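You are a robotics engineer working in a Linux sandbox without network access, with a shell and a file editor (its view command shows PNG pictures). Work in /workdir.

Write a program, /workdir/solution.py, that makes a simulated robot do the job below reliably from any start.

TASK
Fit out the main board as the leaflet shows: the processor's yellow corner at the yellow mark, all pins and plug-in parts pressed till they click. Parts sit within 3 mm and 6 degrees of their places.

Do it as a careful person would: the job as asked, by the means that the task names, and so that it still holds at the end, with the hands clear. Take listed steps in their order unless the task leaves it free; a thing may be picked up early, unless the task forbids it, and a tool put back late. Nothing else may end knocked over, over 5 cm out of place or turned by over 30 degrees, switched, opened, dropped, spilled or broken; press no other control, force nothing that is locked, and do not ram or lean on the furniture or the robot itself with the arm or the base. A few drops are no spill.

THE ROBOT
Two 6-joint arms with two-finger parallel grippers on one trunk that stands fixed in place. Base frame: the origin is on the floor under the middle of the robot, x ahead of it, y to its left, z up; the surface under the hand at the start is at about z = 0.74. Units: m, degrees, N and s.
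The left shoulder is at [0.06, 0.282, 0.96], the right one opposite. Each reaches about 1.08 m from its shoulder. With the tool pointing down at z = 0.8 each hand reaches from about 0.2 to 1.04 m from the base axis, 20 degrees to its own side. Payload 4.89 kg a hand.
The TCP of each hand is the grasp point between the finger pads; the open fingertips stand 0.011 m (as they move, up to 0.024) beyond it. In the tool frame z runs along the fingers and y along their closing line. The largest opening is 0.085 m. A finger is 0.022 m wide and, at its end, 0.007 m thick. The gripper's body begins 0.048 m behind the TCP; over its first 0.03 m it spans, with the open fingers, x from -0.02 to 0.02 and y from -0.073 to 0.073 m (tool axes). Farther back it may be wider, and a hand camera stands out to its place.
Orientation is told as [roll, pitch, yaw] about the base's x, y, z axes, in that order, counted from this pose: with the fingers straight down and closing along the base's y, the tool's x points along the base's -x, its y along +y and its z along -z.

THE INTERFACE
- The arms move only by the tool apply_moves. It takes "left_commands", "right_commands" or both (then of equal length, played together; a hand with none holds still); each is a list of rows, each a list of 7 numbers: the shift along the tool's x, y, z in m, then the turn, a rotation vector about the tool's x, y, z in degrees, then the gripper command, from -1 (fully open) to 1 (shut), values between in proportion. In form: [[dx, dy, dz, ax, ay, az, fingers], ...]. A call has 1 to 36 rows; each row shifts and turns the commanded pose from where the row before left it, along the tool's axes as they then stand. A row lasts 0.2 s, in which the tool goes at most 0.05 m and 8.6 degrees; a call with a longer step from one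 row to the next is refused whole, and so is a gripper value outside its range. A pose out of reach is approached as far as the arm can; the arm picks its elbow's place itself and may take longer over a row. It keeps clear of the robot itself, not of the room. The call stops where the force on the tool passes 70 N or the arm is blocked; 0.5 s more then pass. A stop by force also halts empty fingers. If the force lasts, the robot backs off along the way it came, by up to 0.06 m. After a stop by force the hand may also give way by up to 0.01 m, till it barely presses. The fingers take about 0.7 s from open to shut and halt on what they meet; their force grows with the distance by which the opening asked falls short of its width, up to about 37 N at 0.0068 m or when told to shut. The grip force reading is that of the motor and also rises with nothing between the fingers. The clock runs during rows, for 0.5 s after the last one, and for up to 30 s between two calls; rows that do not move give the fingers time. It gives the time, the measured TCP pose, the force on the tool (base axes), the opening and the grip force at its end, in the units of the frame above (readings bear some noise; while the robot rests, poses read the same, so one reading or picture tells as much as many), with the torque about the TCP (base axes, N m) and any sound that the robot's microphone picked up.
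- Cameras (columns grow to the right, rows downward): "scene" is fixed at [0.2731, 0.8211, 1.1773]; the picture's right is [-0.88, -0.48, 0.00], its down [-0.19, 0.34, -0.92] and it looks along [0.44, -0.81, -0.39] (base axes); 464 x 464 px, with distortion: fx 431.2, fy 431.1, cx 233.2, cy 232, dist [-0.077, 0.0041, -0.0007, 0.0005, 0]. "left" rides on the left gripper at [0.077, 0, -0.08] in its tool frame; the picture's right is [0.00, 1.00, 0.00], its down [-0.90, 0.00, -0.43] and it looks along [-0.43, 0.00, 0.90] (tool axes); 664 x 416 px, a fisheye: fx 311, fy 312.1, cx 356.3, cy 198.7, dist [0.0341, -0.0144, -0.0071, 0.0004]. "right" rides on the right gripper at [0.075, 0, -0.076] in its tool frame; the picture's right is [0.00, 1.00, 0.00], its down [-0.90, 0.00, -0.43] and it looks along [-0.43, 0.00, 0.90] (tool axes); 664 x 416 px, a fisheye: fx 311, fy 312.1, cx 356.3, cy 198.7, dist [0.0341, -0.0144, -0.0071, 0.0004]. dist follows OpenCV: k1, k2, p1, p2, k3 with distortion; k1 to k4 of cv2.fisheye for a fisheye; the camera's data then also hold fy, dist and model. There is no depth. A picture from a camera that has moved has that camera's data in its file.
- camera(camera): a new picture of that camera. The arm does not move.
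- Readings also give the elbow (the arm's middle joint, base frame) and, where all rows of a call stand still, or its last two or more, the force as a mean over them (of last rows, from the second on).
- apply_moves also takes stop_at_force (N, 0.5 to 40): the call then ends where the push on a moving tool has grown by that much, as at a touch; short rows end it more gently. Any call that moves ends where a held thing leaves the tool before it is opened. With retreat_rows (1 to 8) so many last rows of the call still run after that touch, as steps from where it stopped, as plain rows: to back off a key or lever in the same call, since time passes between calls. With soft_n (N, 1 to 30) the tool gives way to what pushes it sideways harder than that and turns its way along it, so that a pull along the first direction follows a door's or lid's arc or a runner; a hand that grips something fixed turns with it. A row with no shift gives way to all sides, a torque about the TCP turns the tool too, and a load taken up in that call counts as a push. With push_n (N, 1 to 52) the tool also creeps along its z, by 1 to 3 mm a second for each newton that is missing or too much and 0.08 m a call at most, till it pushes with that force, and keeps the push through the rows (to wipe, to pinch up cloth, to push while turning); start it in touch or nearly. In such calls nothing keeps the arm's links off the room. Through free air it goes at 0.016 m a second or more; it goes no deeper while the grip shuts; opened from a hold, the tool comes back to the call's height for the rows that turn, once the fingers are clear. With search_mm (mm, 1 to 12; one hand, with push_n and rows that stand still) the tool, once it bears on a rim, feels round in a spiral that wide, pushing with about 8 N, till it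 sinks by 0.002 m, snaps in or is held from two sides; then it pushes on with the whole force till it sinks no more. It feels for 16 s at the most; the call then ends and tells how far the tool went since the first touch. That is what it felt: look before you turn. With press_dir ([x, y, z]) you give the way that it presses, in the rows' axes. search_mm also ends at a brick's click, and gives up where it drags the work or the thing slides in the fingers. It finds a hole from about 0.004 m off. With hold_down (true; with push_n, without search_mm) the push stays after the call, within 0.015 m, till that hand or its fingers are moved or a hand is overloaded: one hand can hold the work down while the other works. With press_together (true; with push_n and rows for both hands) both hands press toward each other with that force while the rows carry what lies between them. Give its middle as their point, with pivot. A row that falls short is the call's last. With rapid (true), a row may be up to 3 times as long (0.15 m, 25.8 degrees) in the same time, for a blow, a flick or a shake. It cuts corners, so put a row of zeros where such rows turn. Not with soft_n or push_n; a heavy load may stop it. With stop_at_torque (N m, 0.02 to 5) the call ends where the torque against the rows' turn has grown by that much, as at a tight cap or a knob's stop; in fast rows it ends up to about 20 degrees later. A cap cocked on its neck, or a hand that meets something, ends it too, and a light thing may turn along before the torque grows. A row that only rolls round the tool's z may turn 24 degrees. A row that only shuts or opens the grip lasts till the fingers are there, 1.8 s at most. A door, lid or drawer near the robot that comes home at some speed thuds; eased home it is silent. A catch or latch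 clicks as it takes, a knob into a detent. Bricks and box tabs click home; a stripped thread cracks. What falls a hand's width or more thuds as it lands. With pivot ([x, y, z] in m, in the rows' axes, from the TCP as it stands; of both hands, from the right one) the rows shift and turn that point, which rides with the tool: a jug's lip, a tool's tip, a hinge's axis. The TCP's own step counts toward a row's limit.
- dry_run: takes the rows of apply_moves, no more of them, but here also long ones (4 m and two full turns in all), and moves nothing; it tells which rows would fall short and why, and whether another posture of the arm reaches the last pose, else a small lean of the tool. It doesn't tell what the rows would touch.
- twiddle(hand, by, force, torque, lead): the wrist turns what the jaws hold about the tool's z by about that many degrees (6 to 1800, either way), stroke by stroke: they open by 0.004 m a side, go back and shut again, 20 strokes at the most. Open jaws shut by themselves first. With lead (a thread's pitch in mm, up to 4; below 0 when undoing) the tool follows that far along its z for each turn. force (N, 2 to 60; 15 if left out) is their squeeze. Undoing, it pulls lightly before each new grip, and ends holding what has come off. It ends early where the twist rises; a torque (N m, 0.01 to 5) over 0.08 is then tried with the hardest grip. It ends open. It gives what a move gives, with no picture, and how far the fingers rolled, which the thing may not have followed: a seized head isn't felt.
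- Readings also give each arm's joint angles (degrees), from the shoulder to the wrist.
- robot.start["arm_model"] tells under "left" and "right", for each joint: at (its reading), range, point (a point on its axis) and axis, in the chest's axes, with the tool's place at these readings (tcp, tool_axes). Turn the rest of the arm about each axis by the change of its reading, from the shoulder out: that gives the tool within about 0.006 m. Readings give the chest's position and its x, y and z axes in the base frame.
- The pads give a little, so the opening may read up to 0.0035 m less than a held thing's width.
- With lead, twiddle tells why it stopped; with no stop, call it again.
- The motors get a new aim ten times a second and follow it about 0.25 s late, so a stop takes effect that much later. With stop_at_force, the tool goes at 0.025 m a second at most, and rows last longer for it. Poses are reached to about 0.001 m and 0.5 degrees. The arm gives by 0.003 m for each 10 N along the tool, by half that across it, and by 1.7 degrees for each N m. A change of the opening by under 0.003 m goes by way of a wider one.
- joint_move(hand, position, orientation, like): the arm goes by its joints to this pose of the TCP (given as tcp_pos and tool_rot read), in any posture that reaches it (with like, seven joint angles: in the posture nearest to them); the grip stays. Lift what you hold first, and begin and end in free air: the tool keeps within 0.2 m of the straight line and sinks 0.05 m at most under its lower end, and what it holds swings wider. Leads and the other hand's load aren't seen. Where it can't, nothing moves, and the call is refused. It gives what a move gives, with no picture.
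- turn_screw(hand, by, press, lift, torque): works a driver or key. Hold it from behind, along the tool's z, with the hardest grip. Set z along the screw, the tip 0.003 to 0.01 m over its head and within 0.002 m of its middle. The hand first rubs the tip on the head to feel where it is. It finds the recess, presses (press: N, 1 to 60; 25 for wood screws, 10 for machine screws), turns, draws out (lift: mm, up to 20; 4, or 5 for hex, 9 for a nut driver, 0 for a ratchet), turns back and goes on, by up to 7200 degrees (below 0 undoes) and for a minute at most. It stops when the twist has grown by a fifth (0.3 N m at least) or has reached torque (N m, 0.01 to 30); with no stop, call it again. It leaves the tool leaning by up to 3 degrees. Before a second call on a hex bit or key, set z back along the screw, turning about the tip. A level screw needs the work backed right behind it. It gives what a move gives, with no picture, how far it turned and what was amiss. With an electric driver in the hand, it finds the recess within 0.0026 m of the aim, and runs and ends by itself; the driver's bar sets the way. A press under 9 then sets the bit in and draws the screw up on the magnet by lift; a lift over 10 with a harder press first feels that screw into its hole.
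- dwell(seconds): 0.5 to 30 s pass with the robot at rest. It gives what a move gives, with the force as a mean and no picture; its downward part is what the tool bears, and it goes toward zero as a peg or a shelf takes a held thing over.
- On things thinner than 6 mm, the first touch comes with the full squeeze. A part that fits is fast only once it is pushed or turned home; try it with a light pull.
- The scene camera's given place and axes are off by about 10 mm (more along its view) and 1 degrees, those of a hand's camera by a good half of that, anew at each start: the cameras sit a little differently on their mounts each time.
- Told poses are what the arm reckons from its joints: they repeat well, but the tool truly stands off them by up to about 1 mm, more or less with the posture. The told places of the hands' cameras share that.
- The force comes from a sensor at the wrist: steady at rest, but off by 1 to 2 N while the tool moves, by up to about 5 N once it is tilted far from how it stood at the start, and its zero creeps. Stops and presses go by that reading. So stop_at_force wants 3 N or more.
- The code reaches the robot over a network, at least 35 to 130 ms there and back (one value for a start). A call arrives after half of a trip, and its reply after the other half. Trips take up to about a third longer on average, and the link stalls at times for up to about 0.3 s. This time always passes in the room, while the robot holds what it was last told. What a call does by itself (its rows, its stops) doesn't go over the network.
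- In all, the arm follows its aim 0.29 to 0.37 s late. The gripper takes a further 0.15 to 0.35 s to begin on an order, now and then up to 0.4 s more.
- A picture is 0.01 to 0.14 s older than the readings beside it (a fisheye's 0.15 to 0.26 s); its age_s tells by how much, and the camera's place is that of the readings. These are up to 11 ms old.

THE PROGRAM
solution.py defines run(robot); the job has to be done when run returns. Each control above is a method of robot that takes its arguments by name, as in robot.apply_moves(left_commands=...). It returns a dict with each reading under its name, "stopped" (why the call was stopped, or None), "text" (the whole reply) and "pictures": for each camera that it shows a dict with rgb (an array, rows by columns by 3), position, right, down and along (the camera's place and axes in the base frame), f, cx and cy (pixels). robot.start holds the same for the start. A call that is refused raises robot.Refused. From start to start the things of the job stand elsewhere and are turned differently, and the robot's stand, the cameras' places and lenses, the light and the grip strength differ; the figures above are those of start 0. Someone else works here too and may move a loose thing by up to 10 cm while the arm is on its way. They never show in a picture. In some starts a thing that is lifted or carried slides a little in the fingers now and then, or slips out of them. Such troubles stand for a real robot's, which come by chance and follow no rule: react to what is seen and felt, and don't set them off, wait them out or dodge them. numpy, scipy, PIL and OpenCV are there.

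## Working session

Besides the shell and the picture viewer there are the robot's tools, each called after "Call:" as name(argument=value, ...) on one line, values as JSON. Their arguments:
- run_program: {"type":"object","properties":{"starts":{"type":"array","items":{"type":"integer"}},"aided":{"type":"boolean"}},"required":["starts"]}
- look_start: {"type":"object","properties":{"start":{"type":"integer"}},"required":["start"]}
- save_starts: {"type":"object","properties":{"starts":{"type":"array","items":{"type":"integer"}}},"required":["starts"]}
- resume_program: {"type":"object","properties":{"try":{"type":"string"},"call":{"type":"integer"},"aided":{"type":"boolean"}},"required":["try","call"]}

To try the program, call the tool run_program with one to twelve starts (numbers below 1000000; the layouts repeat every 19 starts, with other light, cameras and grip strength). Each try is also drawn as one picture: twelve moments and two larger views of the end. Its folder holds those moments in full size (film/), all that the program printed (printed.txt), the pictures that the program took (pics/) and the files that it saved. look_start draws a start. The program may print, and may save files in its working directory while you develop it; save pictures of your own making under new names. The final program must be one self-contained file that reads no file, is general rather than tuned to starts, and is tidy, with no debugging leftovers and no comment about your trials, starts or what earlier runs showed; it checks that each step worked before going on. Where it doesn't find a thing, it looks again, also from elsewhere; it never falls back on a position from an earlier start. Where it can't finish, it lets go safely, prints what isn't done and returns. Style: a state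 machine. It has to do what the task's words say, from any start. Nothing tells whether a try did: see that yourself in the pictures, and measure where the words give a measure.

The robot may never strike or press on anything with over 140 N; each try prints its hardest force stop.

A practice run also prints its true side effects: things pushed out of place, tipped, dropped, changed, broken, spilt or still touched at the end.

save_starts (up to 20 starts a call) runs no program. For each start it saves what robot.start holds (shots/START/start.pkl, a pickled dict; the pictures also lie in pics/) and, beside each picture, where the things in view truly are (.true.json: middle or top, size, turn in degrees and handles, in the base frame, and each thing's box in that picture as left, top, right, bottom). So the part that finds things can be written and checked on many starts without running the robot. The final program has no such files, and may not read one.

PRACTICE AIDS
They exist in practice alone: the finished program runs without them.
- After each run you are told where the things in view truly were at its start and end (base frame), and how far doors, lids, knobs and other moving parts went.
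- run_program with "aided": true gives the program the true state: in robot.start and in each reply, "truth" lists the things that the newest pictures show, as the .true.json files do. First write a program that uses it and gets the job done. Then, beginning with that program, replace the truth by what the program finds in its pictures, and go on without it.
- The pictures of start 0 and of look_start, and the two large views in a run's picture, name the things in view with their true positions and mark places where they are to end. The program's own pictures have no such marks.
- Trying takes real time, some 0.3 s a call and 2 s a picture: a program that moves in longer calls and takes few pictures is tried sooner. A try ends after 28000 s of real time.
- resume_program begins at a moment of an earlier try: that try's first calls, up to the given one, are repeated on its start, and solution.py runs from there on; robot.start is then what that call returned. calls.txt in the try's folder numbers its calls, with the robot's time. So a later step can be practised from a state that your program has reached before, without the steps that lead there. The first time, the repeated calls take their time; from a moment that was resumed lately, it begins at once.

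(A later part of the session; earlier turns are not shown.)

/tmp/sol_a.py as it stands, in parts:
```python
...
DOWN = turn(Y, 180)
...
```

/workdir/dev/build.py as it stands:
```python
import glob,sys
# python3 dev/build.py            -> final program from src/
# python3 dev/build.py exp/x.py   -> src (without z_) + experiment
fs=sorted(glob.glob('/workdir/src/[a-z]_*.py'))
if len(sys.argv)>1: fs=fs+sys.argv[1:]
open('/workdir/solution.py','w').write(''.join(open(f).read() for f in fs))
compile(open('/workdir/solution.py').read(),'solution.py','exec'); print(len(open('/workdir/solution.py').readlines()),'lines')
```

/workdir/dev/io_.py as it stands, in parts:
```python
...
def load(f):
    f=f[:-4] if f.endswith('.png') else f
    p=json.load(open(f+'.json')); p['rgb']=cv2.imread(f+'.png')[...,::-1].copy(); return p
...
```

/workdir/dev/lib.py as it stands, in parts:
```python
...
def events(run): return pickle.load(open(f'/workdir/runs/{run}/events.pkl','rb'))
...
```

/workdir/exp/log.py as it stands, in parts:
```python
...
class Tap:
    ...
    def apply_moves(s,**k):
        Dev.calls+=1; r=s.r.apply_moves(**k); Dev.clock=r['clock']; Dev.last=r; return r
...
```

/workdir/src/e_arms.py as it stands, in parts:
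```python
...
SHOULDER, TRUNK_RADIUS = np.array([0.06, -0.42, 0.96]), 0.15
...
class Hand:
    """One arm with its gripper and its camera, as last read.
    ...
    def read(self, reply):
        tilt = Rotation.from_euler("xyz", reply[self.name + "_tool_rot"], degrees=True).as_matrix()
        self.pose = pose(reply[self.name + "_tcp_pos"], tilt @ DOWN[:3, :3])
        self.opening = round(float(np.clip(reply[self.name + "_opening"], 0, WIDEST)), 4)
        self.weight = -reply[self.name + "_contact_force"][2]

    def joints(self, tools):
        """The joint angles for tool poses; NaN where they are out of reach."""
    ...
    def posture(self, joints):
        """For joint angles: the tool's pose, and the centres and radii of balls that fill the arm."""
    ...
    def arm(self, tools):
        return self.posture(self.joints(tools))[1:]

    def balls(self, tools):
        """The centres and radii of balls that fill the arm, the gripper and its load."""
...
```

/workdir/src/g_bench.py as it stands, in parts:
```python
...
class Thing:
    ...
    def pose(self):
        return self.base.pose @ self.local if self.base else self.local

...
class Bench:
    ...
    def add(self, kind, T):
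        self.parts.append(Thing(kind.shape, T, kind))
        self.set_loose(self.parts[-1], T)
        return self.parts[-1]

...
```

View /workdir/v/t.png

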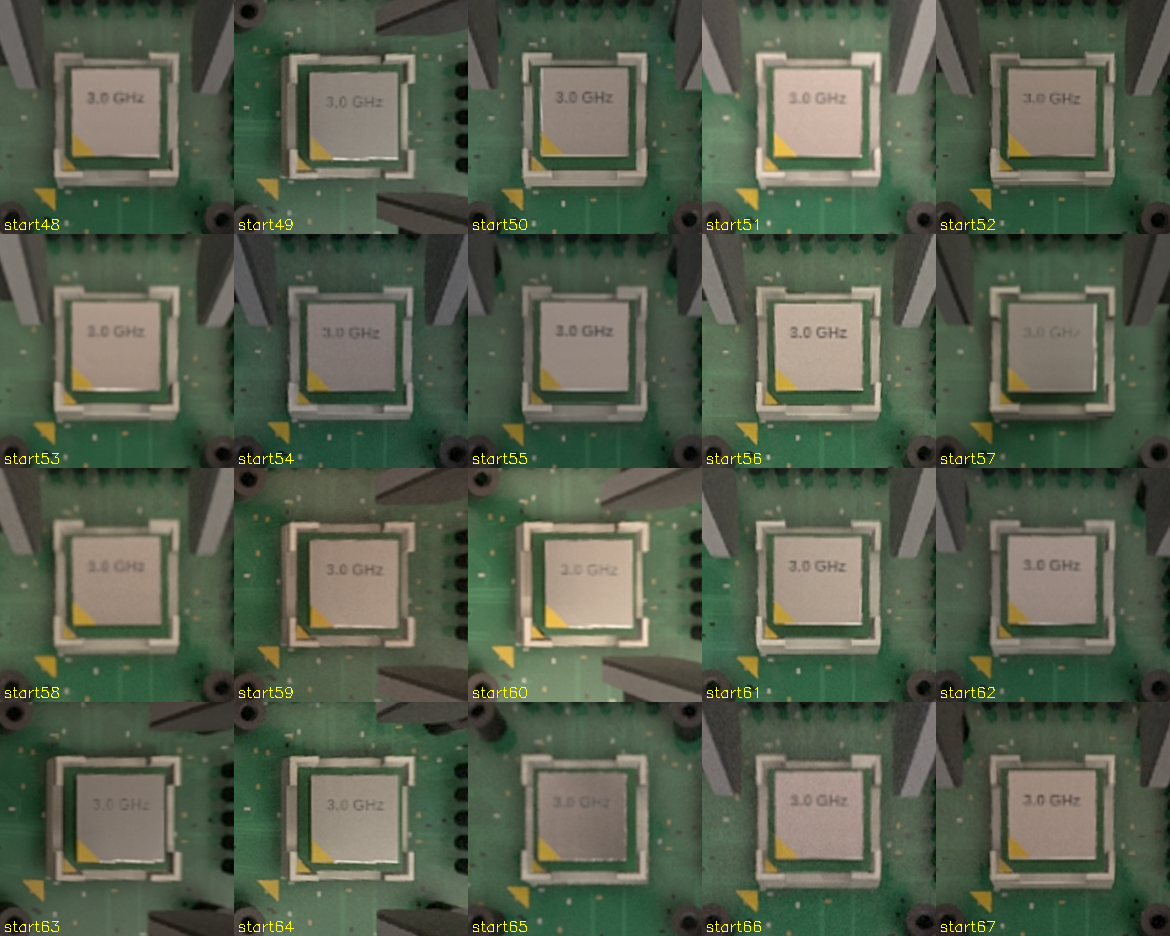

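```bash
cd /workdir; cat exp/drop.py; cat src/f_plans.py
```

```text
Dev.cap=3600; Dev.dropped=set(); Dev.rng=None
@wrap(Rig,'move')
def _(old,rig,hand,way,*a,**k):
    j=Dev.job
    if Dev.rng is None: Dev.rng=np.random.default_rng(int(rig.robot.start['pictures']['left']['rgb'].sum()))
    if hand.load and len(way)>7 and j.task.step not in Dev.dropped and not rig.other(hand).load:
        Dev.dropped.add(j.task.step); n=j.task.kind.name
        if Dev.rng.random()<{'push pin':0.25,'coin cell':0.9,'memory card':0.4}.get(n,0.55):
            m=int(min(len(way)-1,Dev.rng.integers(3,20)))
            old(rig,hand,way[:m]); P('DROP',n,'at',f1(hand.load.middle*1e3))
            load,hand.load=hand.load,None; rig.open_to(hand,hand.opening+0.012); rig.play(hand,[lifted(hand.pose,0.02)]); hand.load=load
            rig.open_to(hand,0)
            P('DROP did not fall'); way=way[m:]
    return old(rig,hand,way,*a,**k)


# ---------------------------------------------------------------- ways through the air

def arm_room(hand, tools, relief):
    """How far the arm stays above the things on the bench."""
    centres, radii = hand.arm(tools)
    centres = np.nan_to_num(centres)
    return np.min(centres[..., 2] - 0.8 * radii - relief.height(centres, 30), -1)


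def strain(leeway):
    """The cost of a pose near the end of an arm's reach."""
    return np.where(leeway > 3, 3 * np.clip(1 - leeway / 20, 0, 1), np.inf)


def swept(hand, poses):
    """The way through some poses on which each joint turns evenly, in steps of one row."""
    way, joints = [poses[0]], hand.joints(np.array(poses))
    for first, last in zip(joints, joints[1:]):
        fine = hand.posture(np.linspace(first, last, 121))[0]
        rows = np.maximum(distance_between(fine[1:], fine[:-1]) / ROW_SHIFT, angle_between(fine[1:], fine[:-1]) / ROW_TURN)
        rows = np.r_[0, np.cumsum(rows)]
        shares = np.interp(np.linspace(0, rows[-1], int(rows[-1] * 1.05) + 2), rows, np.linspace(0, 1, 121))
        way += list(hand.posture(first + shares[1:, None] * (last - first))[0])
    return way


def route(hand, goal, relief, other, margin=0.02):
    """A way to goal that rises straight up, keeps clear of all, and comes straight down; or None."""
    points, obstacle = hand.outline(), other.balls(other.pose)
    ends = np.array([hand.pose, goal])
    least_gap = min(margin, gap_between(hand.balls(ends), obstacle).min() - 3 * MM)
    lowest = carried(ends, points)[..., 2].min(1) - TABLE_Z
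    needed = np.maximum(0.012 - relief.headroom(ends, points, 8), 0)
    near_by = pose((0.42, 0.15 * hand.side, 1.0)) @ DOWN
    levels = [0, 0.04] * int(np.linalg.norm((ends[0] - ends[1])[:2, 3]) < 0.03) + [0.06, 0.08, 0.11, 0.15, 0.2, 0.28]
    for detour, level in itertools.product(([], [near_by], [hand.home]), levels):
        tops = []
        for end, height in zip(ends, np.maximum(needed, level - lowest)):
            rising = lifted(end, np.linspace(0, height, 12))
            tops.append(rising[np.cumprod(hand.leeway(rising[1:]) > 0).sum()])
        if np.isnan(hand.joints(np.array(tops))).any():
            return None
        over = np.array(swept(hand, [tops[0], *detour, tops[1]]))
        way = np.array(divided([ends[0], tops[0]], 0.03)[1:] + list(over[1:]) + divided([tops[1], ends[1]], 0.025)[1:])
        between = np.concatenate([over, [blend(A, B, 0.5) for A, B in zip(over, over[1:])]])
        if relief.headroom(between, points, 7).min() > 0.006 and arm_room(hand, over, relief).min() > 0.005 \
                and hand.leeway(over).min() > -20 and gap_between(hand.balls(way), obstacle).min() > least_gap:
            moving = (distance_between(way[1:], way[:-1]) > 1e-5) | (angle_between(way[1:], way[:-1]) > 0.01)
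            return list(way[np.r_[distance_between(way[0], hand.pose) > 1e-5, moving]]) or [goal]
    return None


def way_out(hand, tools):
    """Tool poses, followed by the first poses on the hand's way home from them."""
    above = hand.joints(lifted(tools, np.clip(TABLE_Z + 0.14 - tools[..., 2, 3], 0, 1)))
    return np.array([tools, *hand.posture(np.linspace(above, hand.joints(hand.home), 6)[:3])[0]])


def viewpoints(hand, target, distance, elevation, relief, obstacle, near, unlike=(), subject=None, scene=()):
    """Tool poses from which a hand's camera sees a point, the best first.

    They are near to the tool pose near, and look from other sides than the eyes in unlike do.
    subject holds points and normals that should not be hidden by the scene.
    """
    count = 6000
    azimuth = RANDOM.uniform(0, 2 * np.pi, count)
    rise = np.clip(elevation + RANDOM.normal(size=count) * 14, 18, 90)
    reach, offset = RANDOM.uniform(0.95, 1.35, count), RANDOM.normal(size=(count, 2)).clip(-2, 2)
    outward = np.column_stack([np.cos(azimuth), np.sin(azimuth), np.tan(np.radians(rise - 1e-3))])
    outward = unit(outward)
    rays = hand.lens.rays(hand.lens.centre + (0, -45) + offset * (60, 28))
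    tools = frame(target + outward * (distance * reach)[:, None], -outward, RANDOM.normal(size=(count, 3))) \
        @ inverse(hand.lens.mount @ frame(np.zeros(3), rays, Y))
    turning = np.nan_to_num(np.abs(hand.joints(tools) - hand.joints(near)))
    cost = strain(hand.leeway(tools)) + ((rise - elevation) / 16) ** 2 + 4 * reach + 0.25 * dot(offset, offset) \
        + turning.max(1) / 70 + turning.sum(1) / 300
    for eye in unlike:
        towards = unit(eye - target)
        cost += 5 * dot(outward, towards) ** 4 + 6 * np.hypot(*towards[:2]) * np.cos(azimuth - np.radians(heading(towards))) ** 4
    points, free = hand.outline(), []
    for some in np.array_split(np.argsort(cost), 30):
        some = some[np.isfinite(cost[some])]
        if len(free) < 40 and len(some):
            some = some[(relief.headroom(tools[some], points, 8) > 0.02) & (arm_room(hand, tools[some], relief) > 0.02)]
            free += list(some[gap_between(hand.balls(way_out(hand, tools[some])), obstacle).min(0) > 0.022])
    order = np.array(free[:40], int)
    for index in order if subject else []:
        cost[index] += 8 * hidden_share((tools[index] @ hand.lens.mount)[:3, 3], *subject, scene)
    return tools[order[np.argsort(cost[order])]]


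def hidden_share(eye, points, normals, scene):
    facing = np.maximum(dot(unit(eye - points), normals), 0) + 1e-6
    hidden = trace(scene, eye, unit(points - eye))[0] < np.linalg.norm(points - eye, axis=1) - MM
    return np.average(hidden, weights=facing)


# ---------------------------------------------------------------- ways to hold a part

# depth counts from the part's top to the fingertips, and cover from the middle of the contact to them.
GRIP = np.dtype([("tool", float, (4, 4))] + [(name, float) for name in "width depth cover risk lever gap shortfall cost".split()])
TIP_DEPTHS = np.array([3, 4.5, 6.2, 8, 10.3, 12.5, 16, 19.5, 23, 27, 32]) * MM
HALF_STRIP = 12.6 * MM
# From tight to roomy: the gap between an open finger and the part, the margin round it in cells, and the cost.
ROOMS = [(1.6 * MM, 0, 8.0), (2.5 * MM, 1, 4.0), (4 * MM, 2, 1.5), (6.5 * MM, 3, 0.0)]
STEEPEST = 58
HAND_OVER_COST = 6.0


def pinches(shape, axes, faces):
    """The grips with the fingers along these axes; faces holds (x, z, least y, greatest y) across the shape."""
    x, y, z = apply(inverse(axes), shape.cloud).T
    step = max(3 * MM, shape.radius / 11)
    fine = np.arange(x.min() - 9 * MM, x.max() + 9 * MM, 0.5 * MM)
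    growth = np.diff([np.ptp(y[np.abs(x - offset) < HALF_STRIP]) for offset in fine])
    beside_steps = np.r_[fine[:-1][growth > 3.5 * MM], fine[1:][growth < -3.5 * MM]]
    for offset in np.r_[np.arange(np.ceil((x.min() - 6 * MM) / step), (x.max() + 6 * MM) / step) * step, beside_steps]:
        strip = np.abs(x - offset) < HALF_STRIP
        top = z[np.abs(x - offset) < 21 * MM].min()
        tips = z[strip].min() + TIP_DEPTHS
        tips = tips[(tips < top + 34 * MM) & (tips < z[strip].max() + 4 * MM)]
        between = z[strip] < tips[:, None] + 1.2 * MM
        lows, highs = np.where(between, y[strip], 1).min(1), np.where(between, y[strip], -1).max(1)
        under = faces[np.abs(faces[:, 0] - offset) < 9.8 * MM]
        for tip, low, high in zip(tips, lows, highs):
            touch = under[(under[:, 1] < tip - 1.2 * MM) & (under[:, 2] < low + 0.35 * MM) & (under[:, 3] > high - 0.35 * MM), :2]
            if len(touch) > 3 and 2 * EMPTY < high - low < WIDEST - 6 * MM:
                centre, spread = touch.mean(0), np.sqrt(touch.var(0).sum())
                if spread > 0.8 * MM and tip - centre[1] < 18 * MM:
                    risk = (8 * MM + 0.25 * np.linalg.norm(centre)) / spread + 3 * (high - low < MM) \
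                        + abs(centre[0] - offset) / 0.008 + max(0, tip - centre[1] - 9 * MM) / 0.004
                    middle = apply(axes, (centre[0], (low + high) / 2, centre[1]))
                    tool = axes @ pose((offset, (low + high) / 2, tip - finger_reach(high - low)))
                    yield tool, high - low, tip - top, tip - centre[1], risk, np.hypot(*middle[:2]), 0, 0, 0


def rolled(grips, side):
    """The grips with the hand leaning over, so that one finger reaches deeper than the other."""
    tips = pose(np.outer(side * grips["width"] / 2, Y) + np.outer(finger_reach(grips["width"]), Z))
    grips = grips.copy()
    grips["tool"] = grips["tool"] @ tips @ turn(X, -10 * side) @ inverse(tips)
    grips["risk"] += 3
    return grips


@functools.lru_cache(maxsize=2)
def grips_of(kind):
    """All the ways in which the fingers can hold a part; tool is the tool's pose in the part's frame."""
    shape, rows, far = kind.shape, [], 100.0
    span = np.arange(-shape.radius, shape.radius, max(0.7 * MM, shape.radius / 45))
    grid = np.stack(np.meshgrid(span, [0.0], span), -1).reshape(-1, 3)
    for closing in kind.closings:
        base = frame(shape.middle, Z if abs(closing[2]) < 0.5 else X, closing)
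        low, high = [side * (far - shape.cast(apply(base, side * far * Y), unit(grid - side * far * Y) @ base[:3, :3].T)[0])
                     for side in (-1, 1)]
        hit = np.isfinite(low) & np.isfinite(high)
        for R in turn(Y, np.arange(0, 360, 15)):
            rows += pinches(shape, base @ R, np.column_stack([(grid[hit] @ R[:3, :3])[:, ::2], low[hit], high[hit]]))
    grips = np.array(rows, GRIP)
    by_edges = grips[(grips["width"] > 0.04) & (np.abs(grips["tool"][:, 0, 2]) > 0.9) & kind.card]
    grips = np.concatenate([grips, rolled(by_edges, 1), rolled(by_edges, -1)])
    turned = grips.copy()
    turned["tool"] = grips["tool"] @ turn(Z, 180)
    return np.concatenate([grips, turned])


def with_twins(kind, grips):
    """The grips once for each twin of the part."""
    twins = np.tile(grips, (len(kind.twins), 1))
    twins["tool"] = kind.twins[:, None] @ grips["tool"]
    return twins


def hand_room(tools, opening, relief, margin, sparse=1):
    """How far a gripper stays above the things on the bench."""
    fingers, body = [points[::sparse] for points in hand_points(round(opening / MM))]
    return np.minimum(relief.headroom(tools, fingers, margin), relief.headroom(tools, body, margin + 2) - 4 * MM)


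def rated(hand, grips, T, relief, allowance=0.0):
    """The grips with their cost and gap for a part at T, and by how much, up to allowance, the hand has to stay higher."""
    grips = grips.copy()
    flat = grips.reshape(-1)
    tools = T @ flat["tool"]
    tilt, slope = np.degrees(np.arccos(np.clip(-tools[:, 2, 2], -1, 1))), np.abs(tools[:, 2, 1])
    cost = (tilt / 28) ** 2 + 20 * slope ** 2 + np.maximum(-hand.side * tools[:, 1, 3], 0) / 0.1
    alive = np.nonzero((tilt < STEEPEST) & (slope < 0.45))[0]
    clear = backed(tools[alive], flat["depth"][alive] + 0.012)
    cost[alive] += strain(np.minimum(hand.leeway(tools[alive]), hand.leeway(lifted(clear, 0.03))))
    alive = alive[np.isfinite(cost[alive]) & (arm_room(hand, tools[alive], relief) > 0.01)]
    flat["cost"] = np.inf
    for gap, margin, price in ROOMS:
        room = np.full(len(flat), -np.inf)
        for width in np.unique(np.round(flat["width"][alive], 3)):
            group = alive[np.round(flat["width"][alive], 3) == width]
            room[group] = np.inf if width + 2 * gap < WIDEST + MM else -np.inf
            for spread, share, sparse in ((1, 0, 12), (1, 0, 1), (0, 0, 3), (1, 0.6, 3), (1, 1.3, 3)):
                group = group[room[group] > 0.5 * MM - allowance]
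                poses, opening = backed(tools[group], flat["depth"][group] * share), min(width + 2 * gap * spread, WIDEST)
                room[group] = np.minimum(room[group], hand_room(poses, opening, relief, margin, sparse))
        alive = alive[room[alive] > 0.5 * MM - allowance]
        shortfall = np.maximum(0.5 * MM - room[alive], 0)
        total = cost[alive] + price + np.clip(1 - room[alive] / (3 * MM), 0, 1) + (shortfall > 0) + shortfall / (2 * MM)
        better = total < flat["cost"][alive]
        for field, values in (("cost", total), ("shortfall", shortfall), ("gap", 0 * total + gap)):
            flat[field][alive[better]] = values[better]
    return grips


def shallowness(cover):
    """The cost of a grip whose fingertips reach only so far past the middle of the contact."""
    return (6.5 * MM / (np.maximum(cover, 0) + 0.5 * MM)) ** 2


def pickings(hand, kind, T, relief):
    """The grips by which a hand can take a part that lies at T; one row for each twin."""
    grips = rated(hand, with_twins(kind, grips_of(kind)), T, relief, 1.5 * MM)
    grips["cost"] += grips["risk"] + shallowness(grips["cover"] - grips["shortfall"])
    return grips


def seatings(hand, kind, grips, seat, relief):
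    """For each grip, the twin of it by which a hand can best bring a part to its seat."""
    twins = rated(hand, with_twins(kind, grips), seat, relief, kind.allowance)
    tools = seat @ twins["tool"]
    twins["cost"] += (twins["risk"] + shallowness(twins["cover"])) / 2 + twins["lever"] / (5 * MM) \
        + 1.5 * np.maximum(-tools[..., 2, 0], 0)
    if not kind.push:
        twins["cost"] += np.linalg.norm(twins["tool"][..., :2, 3], axis=-1) / MM + 100 * (1 + tools[..., 2, 2])
    return twins[twins["cost"].argmin(0), np.arange(len(grips))]


def pressing(kind):
    """The ways to set the closed fingertips on top of a part; they stay off a button."""
    size = np.ptp(kind.shape.corners, axis=0)
    along, opening = X if size[0] >= size[1] else Y, kind.button + 3 * MM if kind.button else 0.0
    x, y, z = apply(inverse(frame(np.zeros(3), Z, along)), kind.shape.cloud).T
    top = z[(np.abs(x) < 8 * MM) & (np.abs(np.abs(y) - opening / 2 - 3 * MM) < 3.2 * MM)].max()
    return np.array([(frame((top + finger_reach(opening)) * Z, -Z, side * along), opening, 0.01, 0.01, 0, 0, 0, 0, 0)
                     for side in (-1, 1)], GRIP)


def putting_down(hand, kind, grip, rested, relief):
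    """The pose in which a held part can be put down, and the rated grip.

    A free spot is best, with the part lying as it did before; the last resort is the place where it rested.
    """
    spots = np.mgrid[0.34:0.85:0.02, -0.42:0.43:0.02, TABLE_Z:1].reshape(3, -1).T
    crowded = 8 * np.linalg.norm(spots[:, :2] - (0.5, 0.15 * hand.side), axis=1)
    for beyond, price in ((0.005, 30), (0.025, 3), (0.05, 1.5)):
        crowded += price * (relief.height(spots, int((kind.shape.radius + beyond) / relief.CELL)) > TABLE_Z + MM)
    rests = np.concatenate([rested[None]] + [(group[:, None] @ kind.twins).reshape(-1, 4, 4) for group in kind.rests])
    poses, costs = [rested[None]], [[20.0]]
    for _ in range(4):
        spot, turned = spots[crowded.argmin()], (YAWS[::4, None] @ rests).reshape(-1, 4, 4)
        turned[:, :3, 3] = spot - turned[:, :3, :3] @ kind.shape.middle
        poses.append(lifted(turned, TABLE_Z - carried(turned, kind.shape.tips)[..., 2].min(-1)))
        costs.append(crowded.min() + 4 * (np.arange(len(turned)) % len(rests) > 0) + 4 * kind.odd(turned))
        crowded[np.linalg.norm(spots - spot, axis=1) < 0.1] = np.inf
    poses = np.concatenate(poses)
    grips = np.full(len(poses), grip)
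    grips["tool"] = poses @ grip["tool"]
    grips = rated(hand, grips, np.eye(4), relief, 0.012)
    costs = np.concatenate(costs) + grips["cost"] + angle_between(grips["tool"], hand.pose) / 60
    if not np.isfinite(costs.min()):
        raise Setback(f"the {kind.name} cannot be put down as it is held")
    return poses[costs.argmin()], grips[costs.argmin()]


def tips_behind(middle, way, own, relief):
    """The tool poses that set the closed fingertips down just behind a part, whose relief is own."""
    for yaw in turn(Z, heading(way) + np.arange(0, 360, 90)):
        tools = pose(middle - np.outer(np.arange(0.008, 0.09, 2 * MM), way)) @ yaw @ DOWN
        tools = lifted(tools, 1.5 * MM - hand_room(tools, 0, relief, 1))
        clear = hand_room(tools, 0, own, 1) > 0
        bearing = hand_room(pose(8 * MM * way) @ tools, 0, own, 0) < -2.5 * MM
        yield from tools[clear & bearing][:1]


def nudging(hand, kind, T, relief):
    """How the closed fingertips can push or drag a part to where it is easier to take: (tool, shift), or None."""
    own, middle = Relief([(kind.shape, T)]), apply(T, kind.shape.middle)
    spots = np.vstack([middle, RANDOM.choice(apply(T, kind.shape.cloud), 11) * 0.7 + middle * 0.3])
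    on_top = np.array([pose(spot) @ yaw @ DOWN for spot in spots for yaw in YAWS[::6]])
    on_top = lifted(on_top, -hand_room(on_top, 0, own, 0) - 2.5 * MM)
    strokes, sunk = [], min(relief.headroom(T[None], kind.shape.cloud, -1)[0], 0)
    for way in YAWS[RANDOM.integers(5)::5, :3, 0]:
        tools = np.array([*on_top, *tips_behind(middle, way, own, relief)])
        dragging = np.arange(len(tools)) < len(on_top)
        awkward = dragging * (4 + np.linalg.norm(tools[:, :2, 3] - middle[:2], axis=1) / 0.01) \
            + strain(hand.leeway(lifted(tools, 0.04))) + angle_between(tools, hand.pose) / 120
        free = []
        for length in np.arange(0, 0.04, 3 * MM):
            move = pose(way * length)
            blocked = hand_room(move @ tools, 0, relief, 1) < 0.5 * MM - 2.5 * MM * dragging
            awkward[blocked | (hand.leeway(move @ tools) < 3)] = np.inf
            if np.isinf(awkward).all() or relief.headroom((move @ T)[None], kind.shape.cloud, -1)[0] < sunk - 2 * MM:
                break
            free.append((awkward.min(), tools[awkward.argmin()], move))
        for cost, tool, move in free[:2:-7]:
            cost += min(pickings(hand, kind, move @ T, relief)["cost"].min(), 60) + 2 * RANDOM.random()
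            strokes.append((cost, tool, move[:3, 3]))
    return min(strokes, key=lambda stroke: stroke[0])[1:] if strokes else None


def varied(grips, count):
    """The cheapest grips, leaving out those much like a cheaper one."""
    grips = grips[np.isfinite(grips["cost"])]
    grips, chosen = grips[np.argsort(grips["cost"])], []
    while len(grips) and len(chosen) < count:
        chosen.append(grips[0])
        best = grips["tool"][0]
        grips = grips[(distance_between(grips["tool"], best) > 4 * MM) | (angle_between(grips["tool"], best) > 20)]
    return np.array(chosen, GRIP)


def hands_apart(tool, opening, others, other_opening, sparse=1):
    """For each of the other tool poses: how far that gripper stays from this one."""
    points = carried(inverse(tool) @ others, np.vstack(hand_points(round(other_opening / MM)))[::sparse])
    near = hand_shape(round(opening, 3)).clearance(points.reshape(-1, 3), 0.008)
    return near.reshape(points.shape[:-1]).min(-1)


def hand_over_room(given, taken):
    """How far the grippers stay apart while one comes and shuts, and the other opens and leaves."""
    rooms = []
    for still, moving in ((given, taken), (taken, given)):
        way = backed(moving["tool"], np.array([0, 0.01, 0.02, 0.035, 0.055, 0.08]))
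        rooms += [hands_apart(still["tool"], still["width"], way, min(moving["width"] + 2 * PASSING_GAP, WIDEST)).min(),
                  hands_apart(still["tool"], still["width"], way[:1], moving["width"]).min()]
    return min(rooms)


PASSING_GAP, LEAST_PASSING_ROOM = 5 * MM, 2.5 * MM
MEETING_POSES = np.array([pose(place) @ turn(Z, yaw) @ turn(Y, pitch) @ turn(X, roll) @ DOWN
                          for place in itertools.product((0.42, 0.54), (-0.08, 0.08), (0.86, 0.94))
                          for yaw in range(-40, 41, 20) for pitch in range(-60, 41, 20) for roll in range(-30, 31, 15)])


def meeting(giver, taker, given, taken, relief):
    """Where a part should be while it changes hands, or None."""
    first, second = given["tool"], taken["tool"]
    middle = frame((first[:3, 3] + second[:3, 3]) / 2, first[:3, 2] + second[:3, 2] + 0.05 * first[:3, 0],
                   (second[:3, 2] - first[:3, 2]) * giver.side)
    poses = MEETING_POSES @ inverse(middle)
    cost = 8 * poses[:, 2, 3] + angle_between(MEETING_POSES, DOWN) / 60
    for hand, tool in ((giver, first), (taker, second)):
        cost += strain(np.minimum(hand.leeway(poses @ tool), hand.leeway(backed(poses @ tool, 0.1))))
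    for T in poses[np.argsort(cost)[:min(60, np.isfinite(cost).sum())]]:
        rooms = [min(arm_room(hand, T @ tool, relief), hand_room((T @ tool)[None], WIDEST, relief, 8)[0] - 0.03)
                 for hand, tool in ((giver, first), (taker, second))]
        if min(rooms) > 0.02 and gap_between(giver.arm(T @ first), taker.arm(T @ second)) > 0.025:
            return T
    return None


class Plan:
    """How a part is taken and, if it has to change hands, where and by which grip."""

    def __init__(self, hand, grip, cost, taken=None, meeting_pose=None):
        self.hand, self.grip, self.cost, self.taken, self.meeting = hand, grip, cost, taken, meeting_pose


def hand_over_plan(giver, taker, kind, picks, seats, relief):
    """The cheapest way to pass a part from one of the picking grips to one of the seating grips, or None."""
    takes = varied(with_twins(kind, seats)[::max(1, len(kind.twins) // 4)].ravel(), 160)
    pairs = []
    for given in varied(picks.ravel(), 40):
        if len(pairs) > 30 and given["cost"] + takes["cost"][0] > sorted(pair[0] for pair in pairs)[10]:
            break
        room = np.full(len(takes), -1.0)
        for width in np.unique(np.round(takes["width"], 3)):
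            group = (np.round(takes["width"], 3) == width) & (takes["tool"][:, :3, 2] @ given["tool"][:3, 2] < 0.6)
            room[group] = hands_apart(given["tool"], given["width"], takes["tool"][group], width + 2 * PASSING_GAP, 6)
        cost = np.where(room > LEAST_PASSING_ROOM, given["cost"] + takes["cost"] + (8 * MM - room) / (1.5 * MM), np.inf)
        pairs += [(cost[k], given, takes[k]) for k in np.argsort(cost)[:5] if np.isfinite(cost[k])]
    best = None
    for least, given, taken in sorted(pairs, key=lambda pair: pair[0])[:60]:
        if best and least + HAND_OVER_COST > best.cost:
            break
        room = hand_over_room(given, taken)
        cost = given["cost"] + taken["cost"] + (8 * MM - room) / (1.5 * MM) + HAND_OVER_COST
        if room > LEAST_PASSING_ROOM and (best is None or cost < best.cost):
            T = meeting(giver, taker, given, taken, relief)
            best = best if T is None else Plan(giver, given, cost, taken, T)
    return best


def best_plan(hands, kind, picks, seats, relief):
    """The cheapest plan, or None; picks and seats hold the rated grips of each hand."""
    plans = []
    for hand, pick in picks.items():
        cost = pick["cost"] + seats[hand]["cost"]
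        index = np.unravel_index(cost.argmin(), cost.shape)
        if np.isfinite(cost[index]):
            plans.append(Plan(hand, pick[index], cost[index]))
    for giver, taker in itertools.permutations(hands):
        least = picks[giver]["cost"].min() + seats[taker]["cost"].min() + HAND_OVER_COST if giver in picks else np.inf
        if least < min([plan.cost for plan in plans], default=np.inf):
            plans += filter(None, [hand_over_plan(giver, taker, kind, picks[giver], seats[taker], relief)])
    return min(plans, key=lambda plan: plan.cost, default=None)
```

```bash
cd /workdir; cat > dev/elbow.py <<'E'
exec(open('/workdir/dev/lib.py').read())
st=pickle.load(open('/workdir/shots/0/start.pkl','rb')); H={h:Hand(h,st) for h in('left','right')}
R=[]
for f in sorted(glob.glob('/workdir/runs/0[12][45783]_*/events.pkl')):
    run=f.split('/')[-2]; seen=set()
    for e in events(run):
        for v in e['views']:
            if v['call'] in seen: continue
            seen.add(v['call']); h=H[v['hand']]; j=h.joints(v['tool']); c,r=h.arm(v['tool']); d=np.hypot(c[:,0],c[:,1])-r
            R.append((np.nanmin(d),int(np.nanargmin(d)) if np.isfinite(d).any() else -1,run,v['call'],v['hand'],j,c[np.argmin(np.nan_to_num(d,nan=9))]))
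R.sort(key=lambda r:r[0]); print(len(R))
for r in R[:14]: print('%.3f'%r[0],*r[1:])
print([round(R[int(len(R)*q)][0],3) for q in (.002,.005,.01,.02,.05,.1)])
c,r=H['left'].posture(np.array([63.5,48.1,78.5,116.1,133.1,105.1]))[1:]; print(np.hypot(c[:,0],c[:,1])-r)
E
python3 dev/elbow.py; grep -h SHORT runs/01[4-8]_*/log.txt | cut -c1-200 | head
```

```text
9224
0.036 5 017_start45 669 right [  65.05   50.68  109.39  196.38  143.68 -157.23] [ 0.08 -0.07  1.23]
0.036 5 017_start45 677 right [  65.03   50.62  109.41  196.32  143.63 -157.22] [ 0.08 -0.07  1.23]
0.047 5 015_start34 178 left [ 64.97  45.21 102.96 182.75 119.29  35.16] [0.07 0.09 1.26]
0.048 5 014_start22 460 right [ 62.59  57.2   90.11 187.44 131.78 -77.35] [ 0.11 -0.04  1.19]
0.048 5 014_start22 467 right [ 62.59  57.22  90.12 187.6  131.73 -77.51] [ 0.11 -0.04  1.19]
0.051 5 023_start60 433 right [ 62.08  53.18 101.83 202.54 130.84 -86.12] [ 0.1  -0.06  1.21]
0.051 5 023_start60 439 right [ 62.03  53.08 101.93 202.46 130.74 -86.07] [ 0.1  -0.06  1.22]
0.065 5 014_start22 509 right [ 60.05  46.92  96.63 172.43 125.86 -79.29] [ 0.1  -0.08  1.25]
0.065 5 014_start22 503 right [ 60.03  46.92  96.64 172.43 125.86 -79.32] [ 0.1  -0.08  1.25]
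0.069 5 023_start61 408 right [ 59.41  45.98 114.07 199.59 129.23 -99.52] [ 0.1  -0.09  1.26]
0.069 5 023_start61 402 right [ 59.31  45.91 114.21 199.76 128.86 -99.29] [ 0.1  -0.09  1.26]
0.072 5 015_start33 125 left [ 59.35  43.8   87.27 140.77 112.4   64.28] [0.09 0.1  1.27]
0.074 5 018_start55 346 right [ 58.81  58.83  80.82 181.36 134.43 -52.61] [ 0.13 -0.04  1.18]
0.075 5 018_start55 352 right [ 58.79  58.88  80.8  181.42 134.44 -52.58] [ 0.13 -0.04  1.18]
[np.float64(0.078), np.float64(0.088), np.float64(0.102), np.float64(0.119), np.float64(0.16), np.float64(0.188)]
[0.3  0.24 0.18 0.13 0.08 0.05 0.19 0.19 0.19 0.21 0.23 0.25 0.28 0.32 0.33 0.3  0.27 0.25 0.23 0.28 0.34 0.35 0.35 0.35 0.36]
 1297.4 #593      SHORT (-0.9 -1.5 21.5)(-0.1 0.1 -0.1) joints (58.9 52.8 105.8 209.7 126.6 -143.6) least leeway 25 clock: 1297.4 left_tcp_pos: [0.537, 0.2032, 0.8232] left_tool_rot: [0.0, 0.4, -89.2]
 1466.4 #685      SHORT (0.2 0.7 29.3)(0.1 0.0 0.3) joints (57.5 49.3 114.9 221.8 116.8 -129.9) least leeway 15 clock: 1466.4 left_tcp_pos: [0.4871, 0.1873, 0.8348] left_tool_rot: [-0.7, 0.4, 90.7] le
 1469.4 #688      SHORT (-7.9 23.3 27.1)(9.4 4.2 -15.6) joints (57.5 49.5 114.8 221.9 117.1 -130.3) least leeway 21 clock: 1469.4 left_tcp_pos: [0.4858, 0.1878, 0.8336] left_tool_rot: [-1.0, 0.9, 91.2
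  587.5 #269      SHORT (113.7 626.9 -160.6)(-28.1 -38.9 83.5) joints (46.7 42.2 102.5 181.3 115.4 -50.0) least leeway 22 clock: 587.5 left_tcp_pos: [0.8887, 0.1111, 0.7971] left_tool_rot: [-41.9, -8.
```

```bash
cd /workdir; cat > exp/why.py <<'E'

def run(robot):
    r=robot.apply_moves(left_commands=[[0,0,0,0,0,0,0.4]])
    print({k:r[k] for k in r if 'joint' in k or 'tcp' in k or 'elbow' in k})
    A=pose(r['left_tcp_pos'],Rotation.from_euler('xyz',r['left_tool_rot'],degrees=True).as_matrix()@DOWN[:3,:3])
    d=A[:3,:3].T@np.array([0,0,-0.01])
    print(robot.dry_run(left_commands=[[*map(float,d),0,0,0,0.4]]*4)['text'][:900])
E
python3 dev/build.py exp/why.py
```

```text
2723 lines
```

Call:
resume_program(try="023_start58", call=202)

```text
start 58: the program ran to its end; ended at 449 s after 2 calls; force stops 0; side effects: none; picture: runs/024_start58/film.png
truly, at the start (base frame, m): main board middle [0.579, 0.036, 0.759], turned -92.0 degrees; processor middle [0.703, -0.132, 0.759], turned 0.0 degrees; finned cooler middle [0.683, -0.272, 0.761], turned 0.0 degrees; push pin middle [0.618, -0.126, 0.766], turned 90.0 degrees; push pin middle [0.504, -0.155, 0.747], turned -71.0 degrees; push pin middle [0.654, -0.161, 0.751], turned -138.0 degrees; push pin middle [0.604, -0.224, 0.751], turned -53.0 degrees; memory card middle [0.54, -0.182, 0.761], turned -90.0 degrees; memory card middle [0.575, -0.183, 0.761], turned -90.0 degrees; sound card middle [0.771, 0.335, 0.742], turned -56.0 degrees; network card middle [0.713, 0.204, 0.75], turned 148.0 degrees; square heat sink middle [0.759, 0.012, 0.75], turned -30.0 degrees; narrow heat sink middle [0.625, 0.349, 0.755], turned 152.0 degrees; disk module middle [0.586, 0.316, 0.766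], turned -90.0 degrees; security module middle [0.587, 0.266, 0.76], turned -90.0 degrees; boot stick middle [0.587, 0.216, 0.766], turned -90.0 degrees
truly, at the end (base frame, m): main board middle [0.579, 0.036, 0.759], turned -92.0 degrees; processor middle [0.598, 0.0, 0.767], turned -91.0 degrees; finned cooler middle [0.598, 0.0, 0.786], turned -92.0 degrees; push pin middle [0.562, 0.038, 0.783], turned 118.0 degrees; push pin middle [0.635, -0.039, 0.783], turned 177.0 degrees; push pin middle [0.559, -0.037, 0.783], turned -18.0 degrees; push pin middle [0.441, -0.161, 0.746], turned -52.0 degrees; memory card middle [0.54, -0.182, 0.761], turned -90.0 degrees; memory card middle [0.575, -0.183, 0.761], turned -90.0 degrees; sound card middle [0.771, 0.335, 0.742], turned -56.0 degrees; network card middle [0.713, 0.204, 0.75], turned 148.0 degrees; square heat sink middle [0.759, 0.012, 0.75], turned -30.0 degrees; narrow heat sink middle [0.625, 0.349, 0.755], turned 152.0 degrees; disk module middle [0.586, 0.316, 0.766], turned -90.0 degrees; security module middle [0.587, 0.266, 0.76], turned -90.0 degrees; boot stick middle [0.587, 0.216, 0.766], turned -90.0 degrees
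{'left_tcp_pos': [0.3997, -0.1901, 0.8183], 'left_joint angles': [63.4, 48.1, 0.0, 78.5, 116.2, 133.0, 104.9], 'left_elbow': [0.195, 0.1341, 1.2438], 'right_tcp_pos': [0.4201, -0.5001, 1.0001], 'right_joint angles': [-33.9, -17.6, 0.0, 125.8, 108.2, 90.0, -33.6], 'right_elbow': [-0.0432, -0.343, 1.3649], "left joints allow a turn about the tool's z of": [280.0, -70.0]}
left hand would fall short: row 1, 2, 3, 4 (row 1: the arm would meet the other arm; short by 0.01 m and 0.0 degrees; no clear posture reaches the last pose from here; it does with the tool turned by [-12.0, 4.0, -7.0] degrees about the base axes)
```

```bash
cd /workdir; cat > dev/t1.py <<'E'
exec(open('/workdir/dev/lib.py').read())
st=pickle.load(open('/workdir/shots/0/start.pkl','rb')); L,R=Hand('left',st),Hand('right',st)
T=L.posture(np.array([63.4,48.1,78.5,116.2,133.0,104.9]))[0]; print(T)
A,a=L.balls(T); B,b=R.balls(R.home)
D=np.linalg.norm(A[:,None]-B,axis=-1)-a[:,None]-b
for k in np.argsort(D.ravel())[:5]:
    i,j=np.unravel_index(k,D.shape); print(i,j,A[i],B[j],'%.3f'%D[i,j])
print(A[:25]); print(B[:8])
for j in ([58.9,52.8,105.8,209.7,126.6,-143.6],[57.5,49.3,114.9,221.8,116.8,-129.9]):
    T,c,r=R.posture(np.array(j)); print(T[:3,3],c[14:25:2])
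E
python3 dev/t1.py
```

```text
[[-0.57 -0.61  0.55  0.4 ]
 [-0.44  0.79  0.42 -0.19]
 [-0.69  0.   -0.72  0.82]
 [ 0.    0.    0.    1.  ]]
19 0 [ 0.24 -0.24  1.  ] [ 0.13 -0.31  0.96] 0.014
21 0 [ 0.26 -0.3   1.01] [ 0.13 -0.31  0.96] 0.017
20 0 [ 0.27 -0.29  0.99] [ 0.13 -0.31  0.96] 0.018
19 1 [ 0.24 -0.24  1.  ] [ 0.11 -0.29  1.04] 0.025
17 1 [ 0.22 -0.2   1.01] [ 0.11 -0.29  1.04] 0.026
[[-0.06  0.36  0.96]
 [-0.03  0.3   1.02]
 [-0.    0.25  1.07]
 [ 0.03  0.19  1.13]
 [ 0.05  0.13  1.19]
 [ 0.08  0.08  1.24]
 [ 0.2   0.14  1.24]
 [ 0.22  0.1   1.21]
 [ 0.24  0.06  1.18]
 [ 0.26  0.02  1.14]
 [ 0.28 -0.02  1.11]
 [ 0.3  -0.06  1.08]
 [ 0.32 -0.1   1.04]
 [ 0.34 -0.14  1.01]
 [ 0.36 -0.14  1.01]
 [ 0.31 -0.16  1.01]
 [ 0.27 -0.18  1.01]
 [ 0.22 -0.2   1.01]
 [ 0.21 -0.19  1.01]
 [ 0.24 -0.24  1.  ]
 [ 0.27 -0.29  0.99]
 [ 0.26 -0.3   1.01]
 [ 0.28 -0.28  0.97]
 [ 0.31 -0.26  0.94]
 [ 0.33 -0.24  0.91]]
[[ 0.13 -0.31  0.96]
 [ 0.11 -0.29  1.04]
 [ 0.09 -0.28  1.12]
 [ 0.07 -0.27  1.2 ]
 [ 0.05 -0.25  1.28]
 [ 0.03 -0.24  1.37]
 [-0.05 -0.35  1.37]
 [-0.   -0.38  1.35]]
[0.43 0.17 0.81] [[ 0.32 -0.02  0.85]
 [ 0.24  0.04  0.85]
 [ 0.19  0.05  0.84]
 [ 0.23  0.12  0.93]
 [ 0.25  0.12  0.92]
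 [ 0.32  0.14  0.87]]
[0.4  0.15 0.83] [[ 0.3  -0.07  0.86]
 [ 0.22 -0.01  0.86]
 [ 0.17  0.    0.84]
 [ 0.21  0.06  0.94]
 [ 0.23  0.07  0.93]
 [ 0.3   0.1   0.89]]
```

```bash
cd /workdir; cat > dev/elbow.py <<'E'
exec(open('/workdir/dev/lib.py').read())
st=pickle.load(open('/workdir/shots/0/start.pkl','rb')); H={h:Hand(h,st) for h in('left','right')}
R=[]
def m(h,c,r):
    c=c[14:]*h.mirror; r=r[14:]
    a=np.hypot(c[:,0],c[:,1])-r; b=np.linalg.norm(c-SHOULDER*(1,-1,1),axis=1)-r
    return a.min(),c[a.argmin()][2],b.min()
for f in sorted(glob.glob('/workdir/runs/0[12][45783]_*/events.pkl')):
    run=f.split('/')[-2]; seen=set()
    for e in events(run):
        for v in e['views']:
            if v['call'] in seen: continue
            seen.add(v['call']); h=H[v['hand']]; c,r=h.arm(v['tool'])
            if np.isfinite(c).all(): R.append((*m(h,c,r),run,v['call'],e['tag']))
for k in (0,2):
    R.sort(key=lambda r:r[k])
    for r in R[:10]: print('%.3f z%.2f %.3f'%r[:3],*r[3:])
    print([round(float(R[int(len(R)*q)][k]),3) for q in (.002,.005,.01,.02,.05,.1)])
for h,j in (('left',[63.5,48.1,78.5,116.1,133.1,105.1]),('right',[58.9,52.8,105.8,209.7,126.6,-143.6]),('right',[57.5,49.3,114.9,221.8,116.8,-129.9])):
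    print(m(H[h],*H[h].posture(np.array(j))[1:]))
E
python3 dev/elbow.py
```

```text
0.079 z0.85 0.258 017_start45 669 load
0.079 z0.85 0.258 017_start45 677 load
0.107 z0.87 0.305 023_start61 408 fitted
0.107 z0.87 0.306 023_start61 402 load
0.109 z0.92 0.371 018_start51 423 load
0.109 z0.92 0.371 018_start51 429 fitted
0.110 z0.89 0.322 018_start54 374 load
0.110 z0.89 0.322 018_start54 380 fitted
0.112 z0.91 0.330 014_start26 408 load
0.112 z0.91 0.330 014_start26 415 fitted
[0.124, 0.144, 0.166, 0.193, 0.248, 0.31]
0.183 z0.85 0.216 014_start22 460 load
0.183 z0.85 0.217 014_start22 467 fitted
0.114 z0.91 0.226 015_start34 178 sight
0.176 z1.00 0.239 017_start45 442 seek
0.252 z0.87 0.241 018_start55 346 load
0.252 z0.87 0.241 018_start55 352 fitted
0.176 z0.93 0.247 014_start22 509 fitted
0.177 z0.93 0.248 014_start22 503 load
0.219 z1.01 0.249 015_start33 125 sight
0.135 z0.84 0.257 023_start60 433 load
[0.271, 0.301, 0.327, 0.369, 0.461, 0.529]
(np.float64(0.22929561737395127), np.float64(1.0137533955985163), np.float64(0.18463773182815518))
(np.float64(0.14027323585516097), np.float64(0.836415881027878), np.float64(0.29448019800259073))
(np.float64(0.11776236328940273), np.float64(0.8430658096543965), np.float64(0.33585305176178465))
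```

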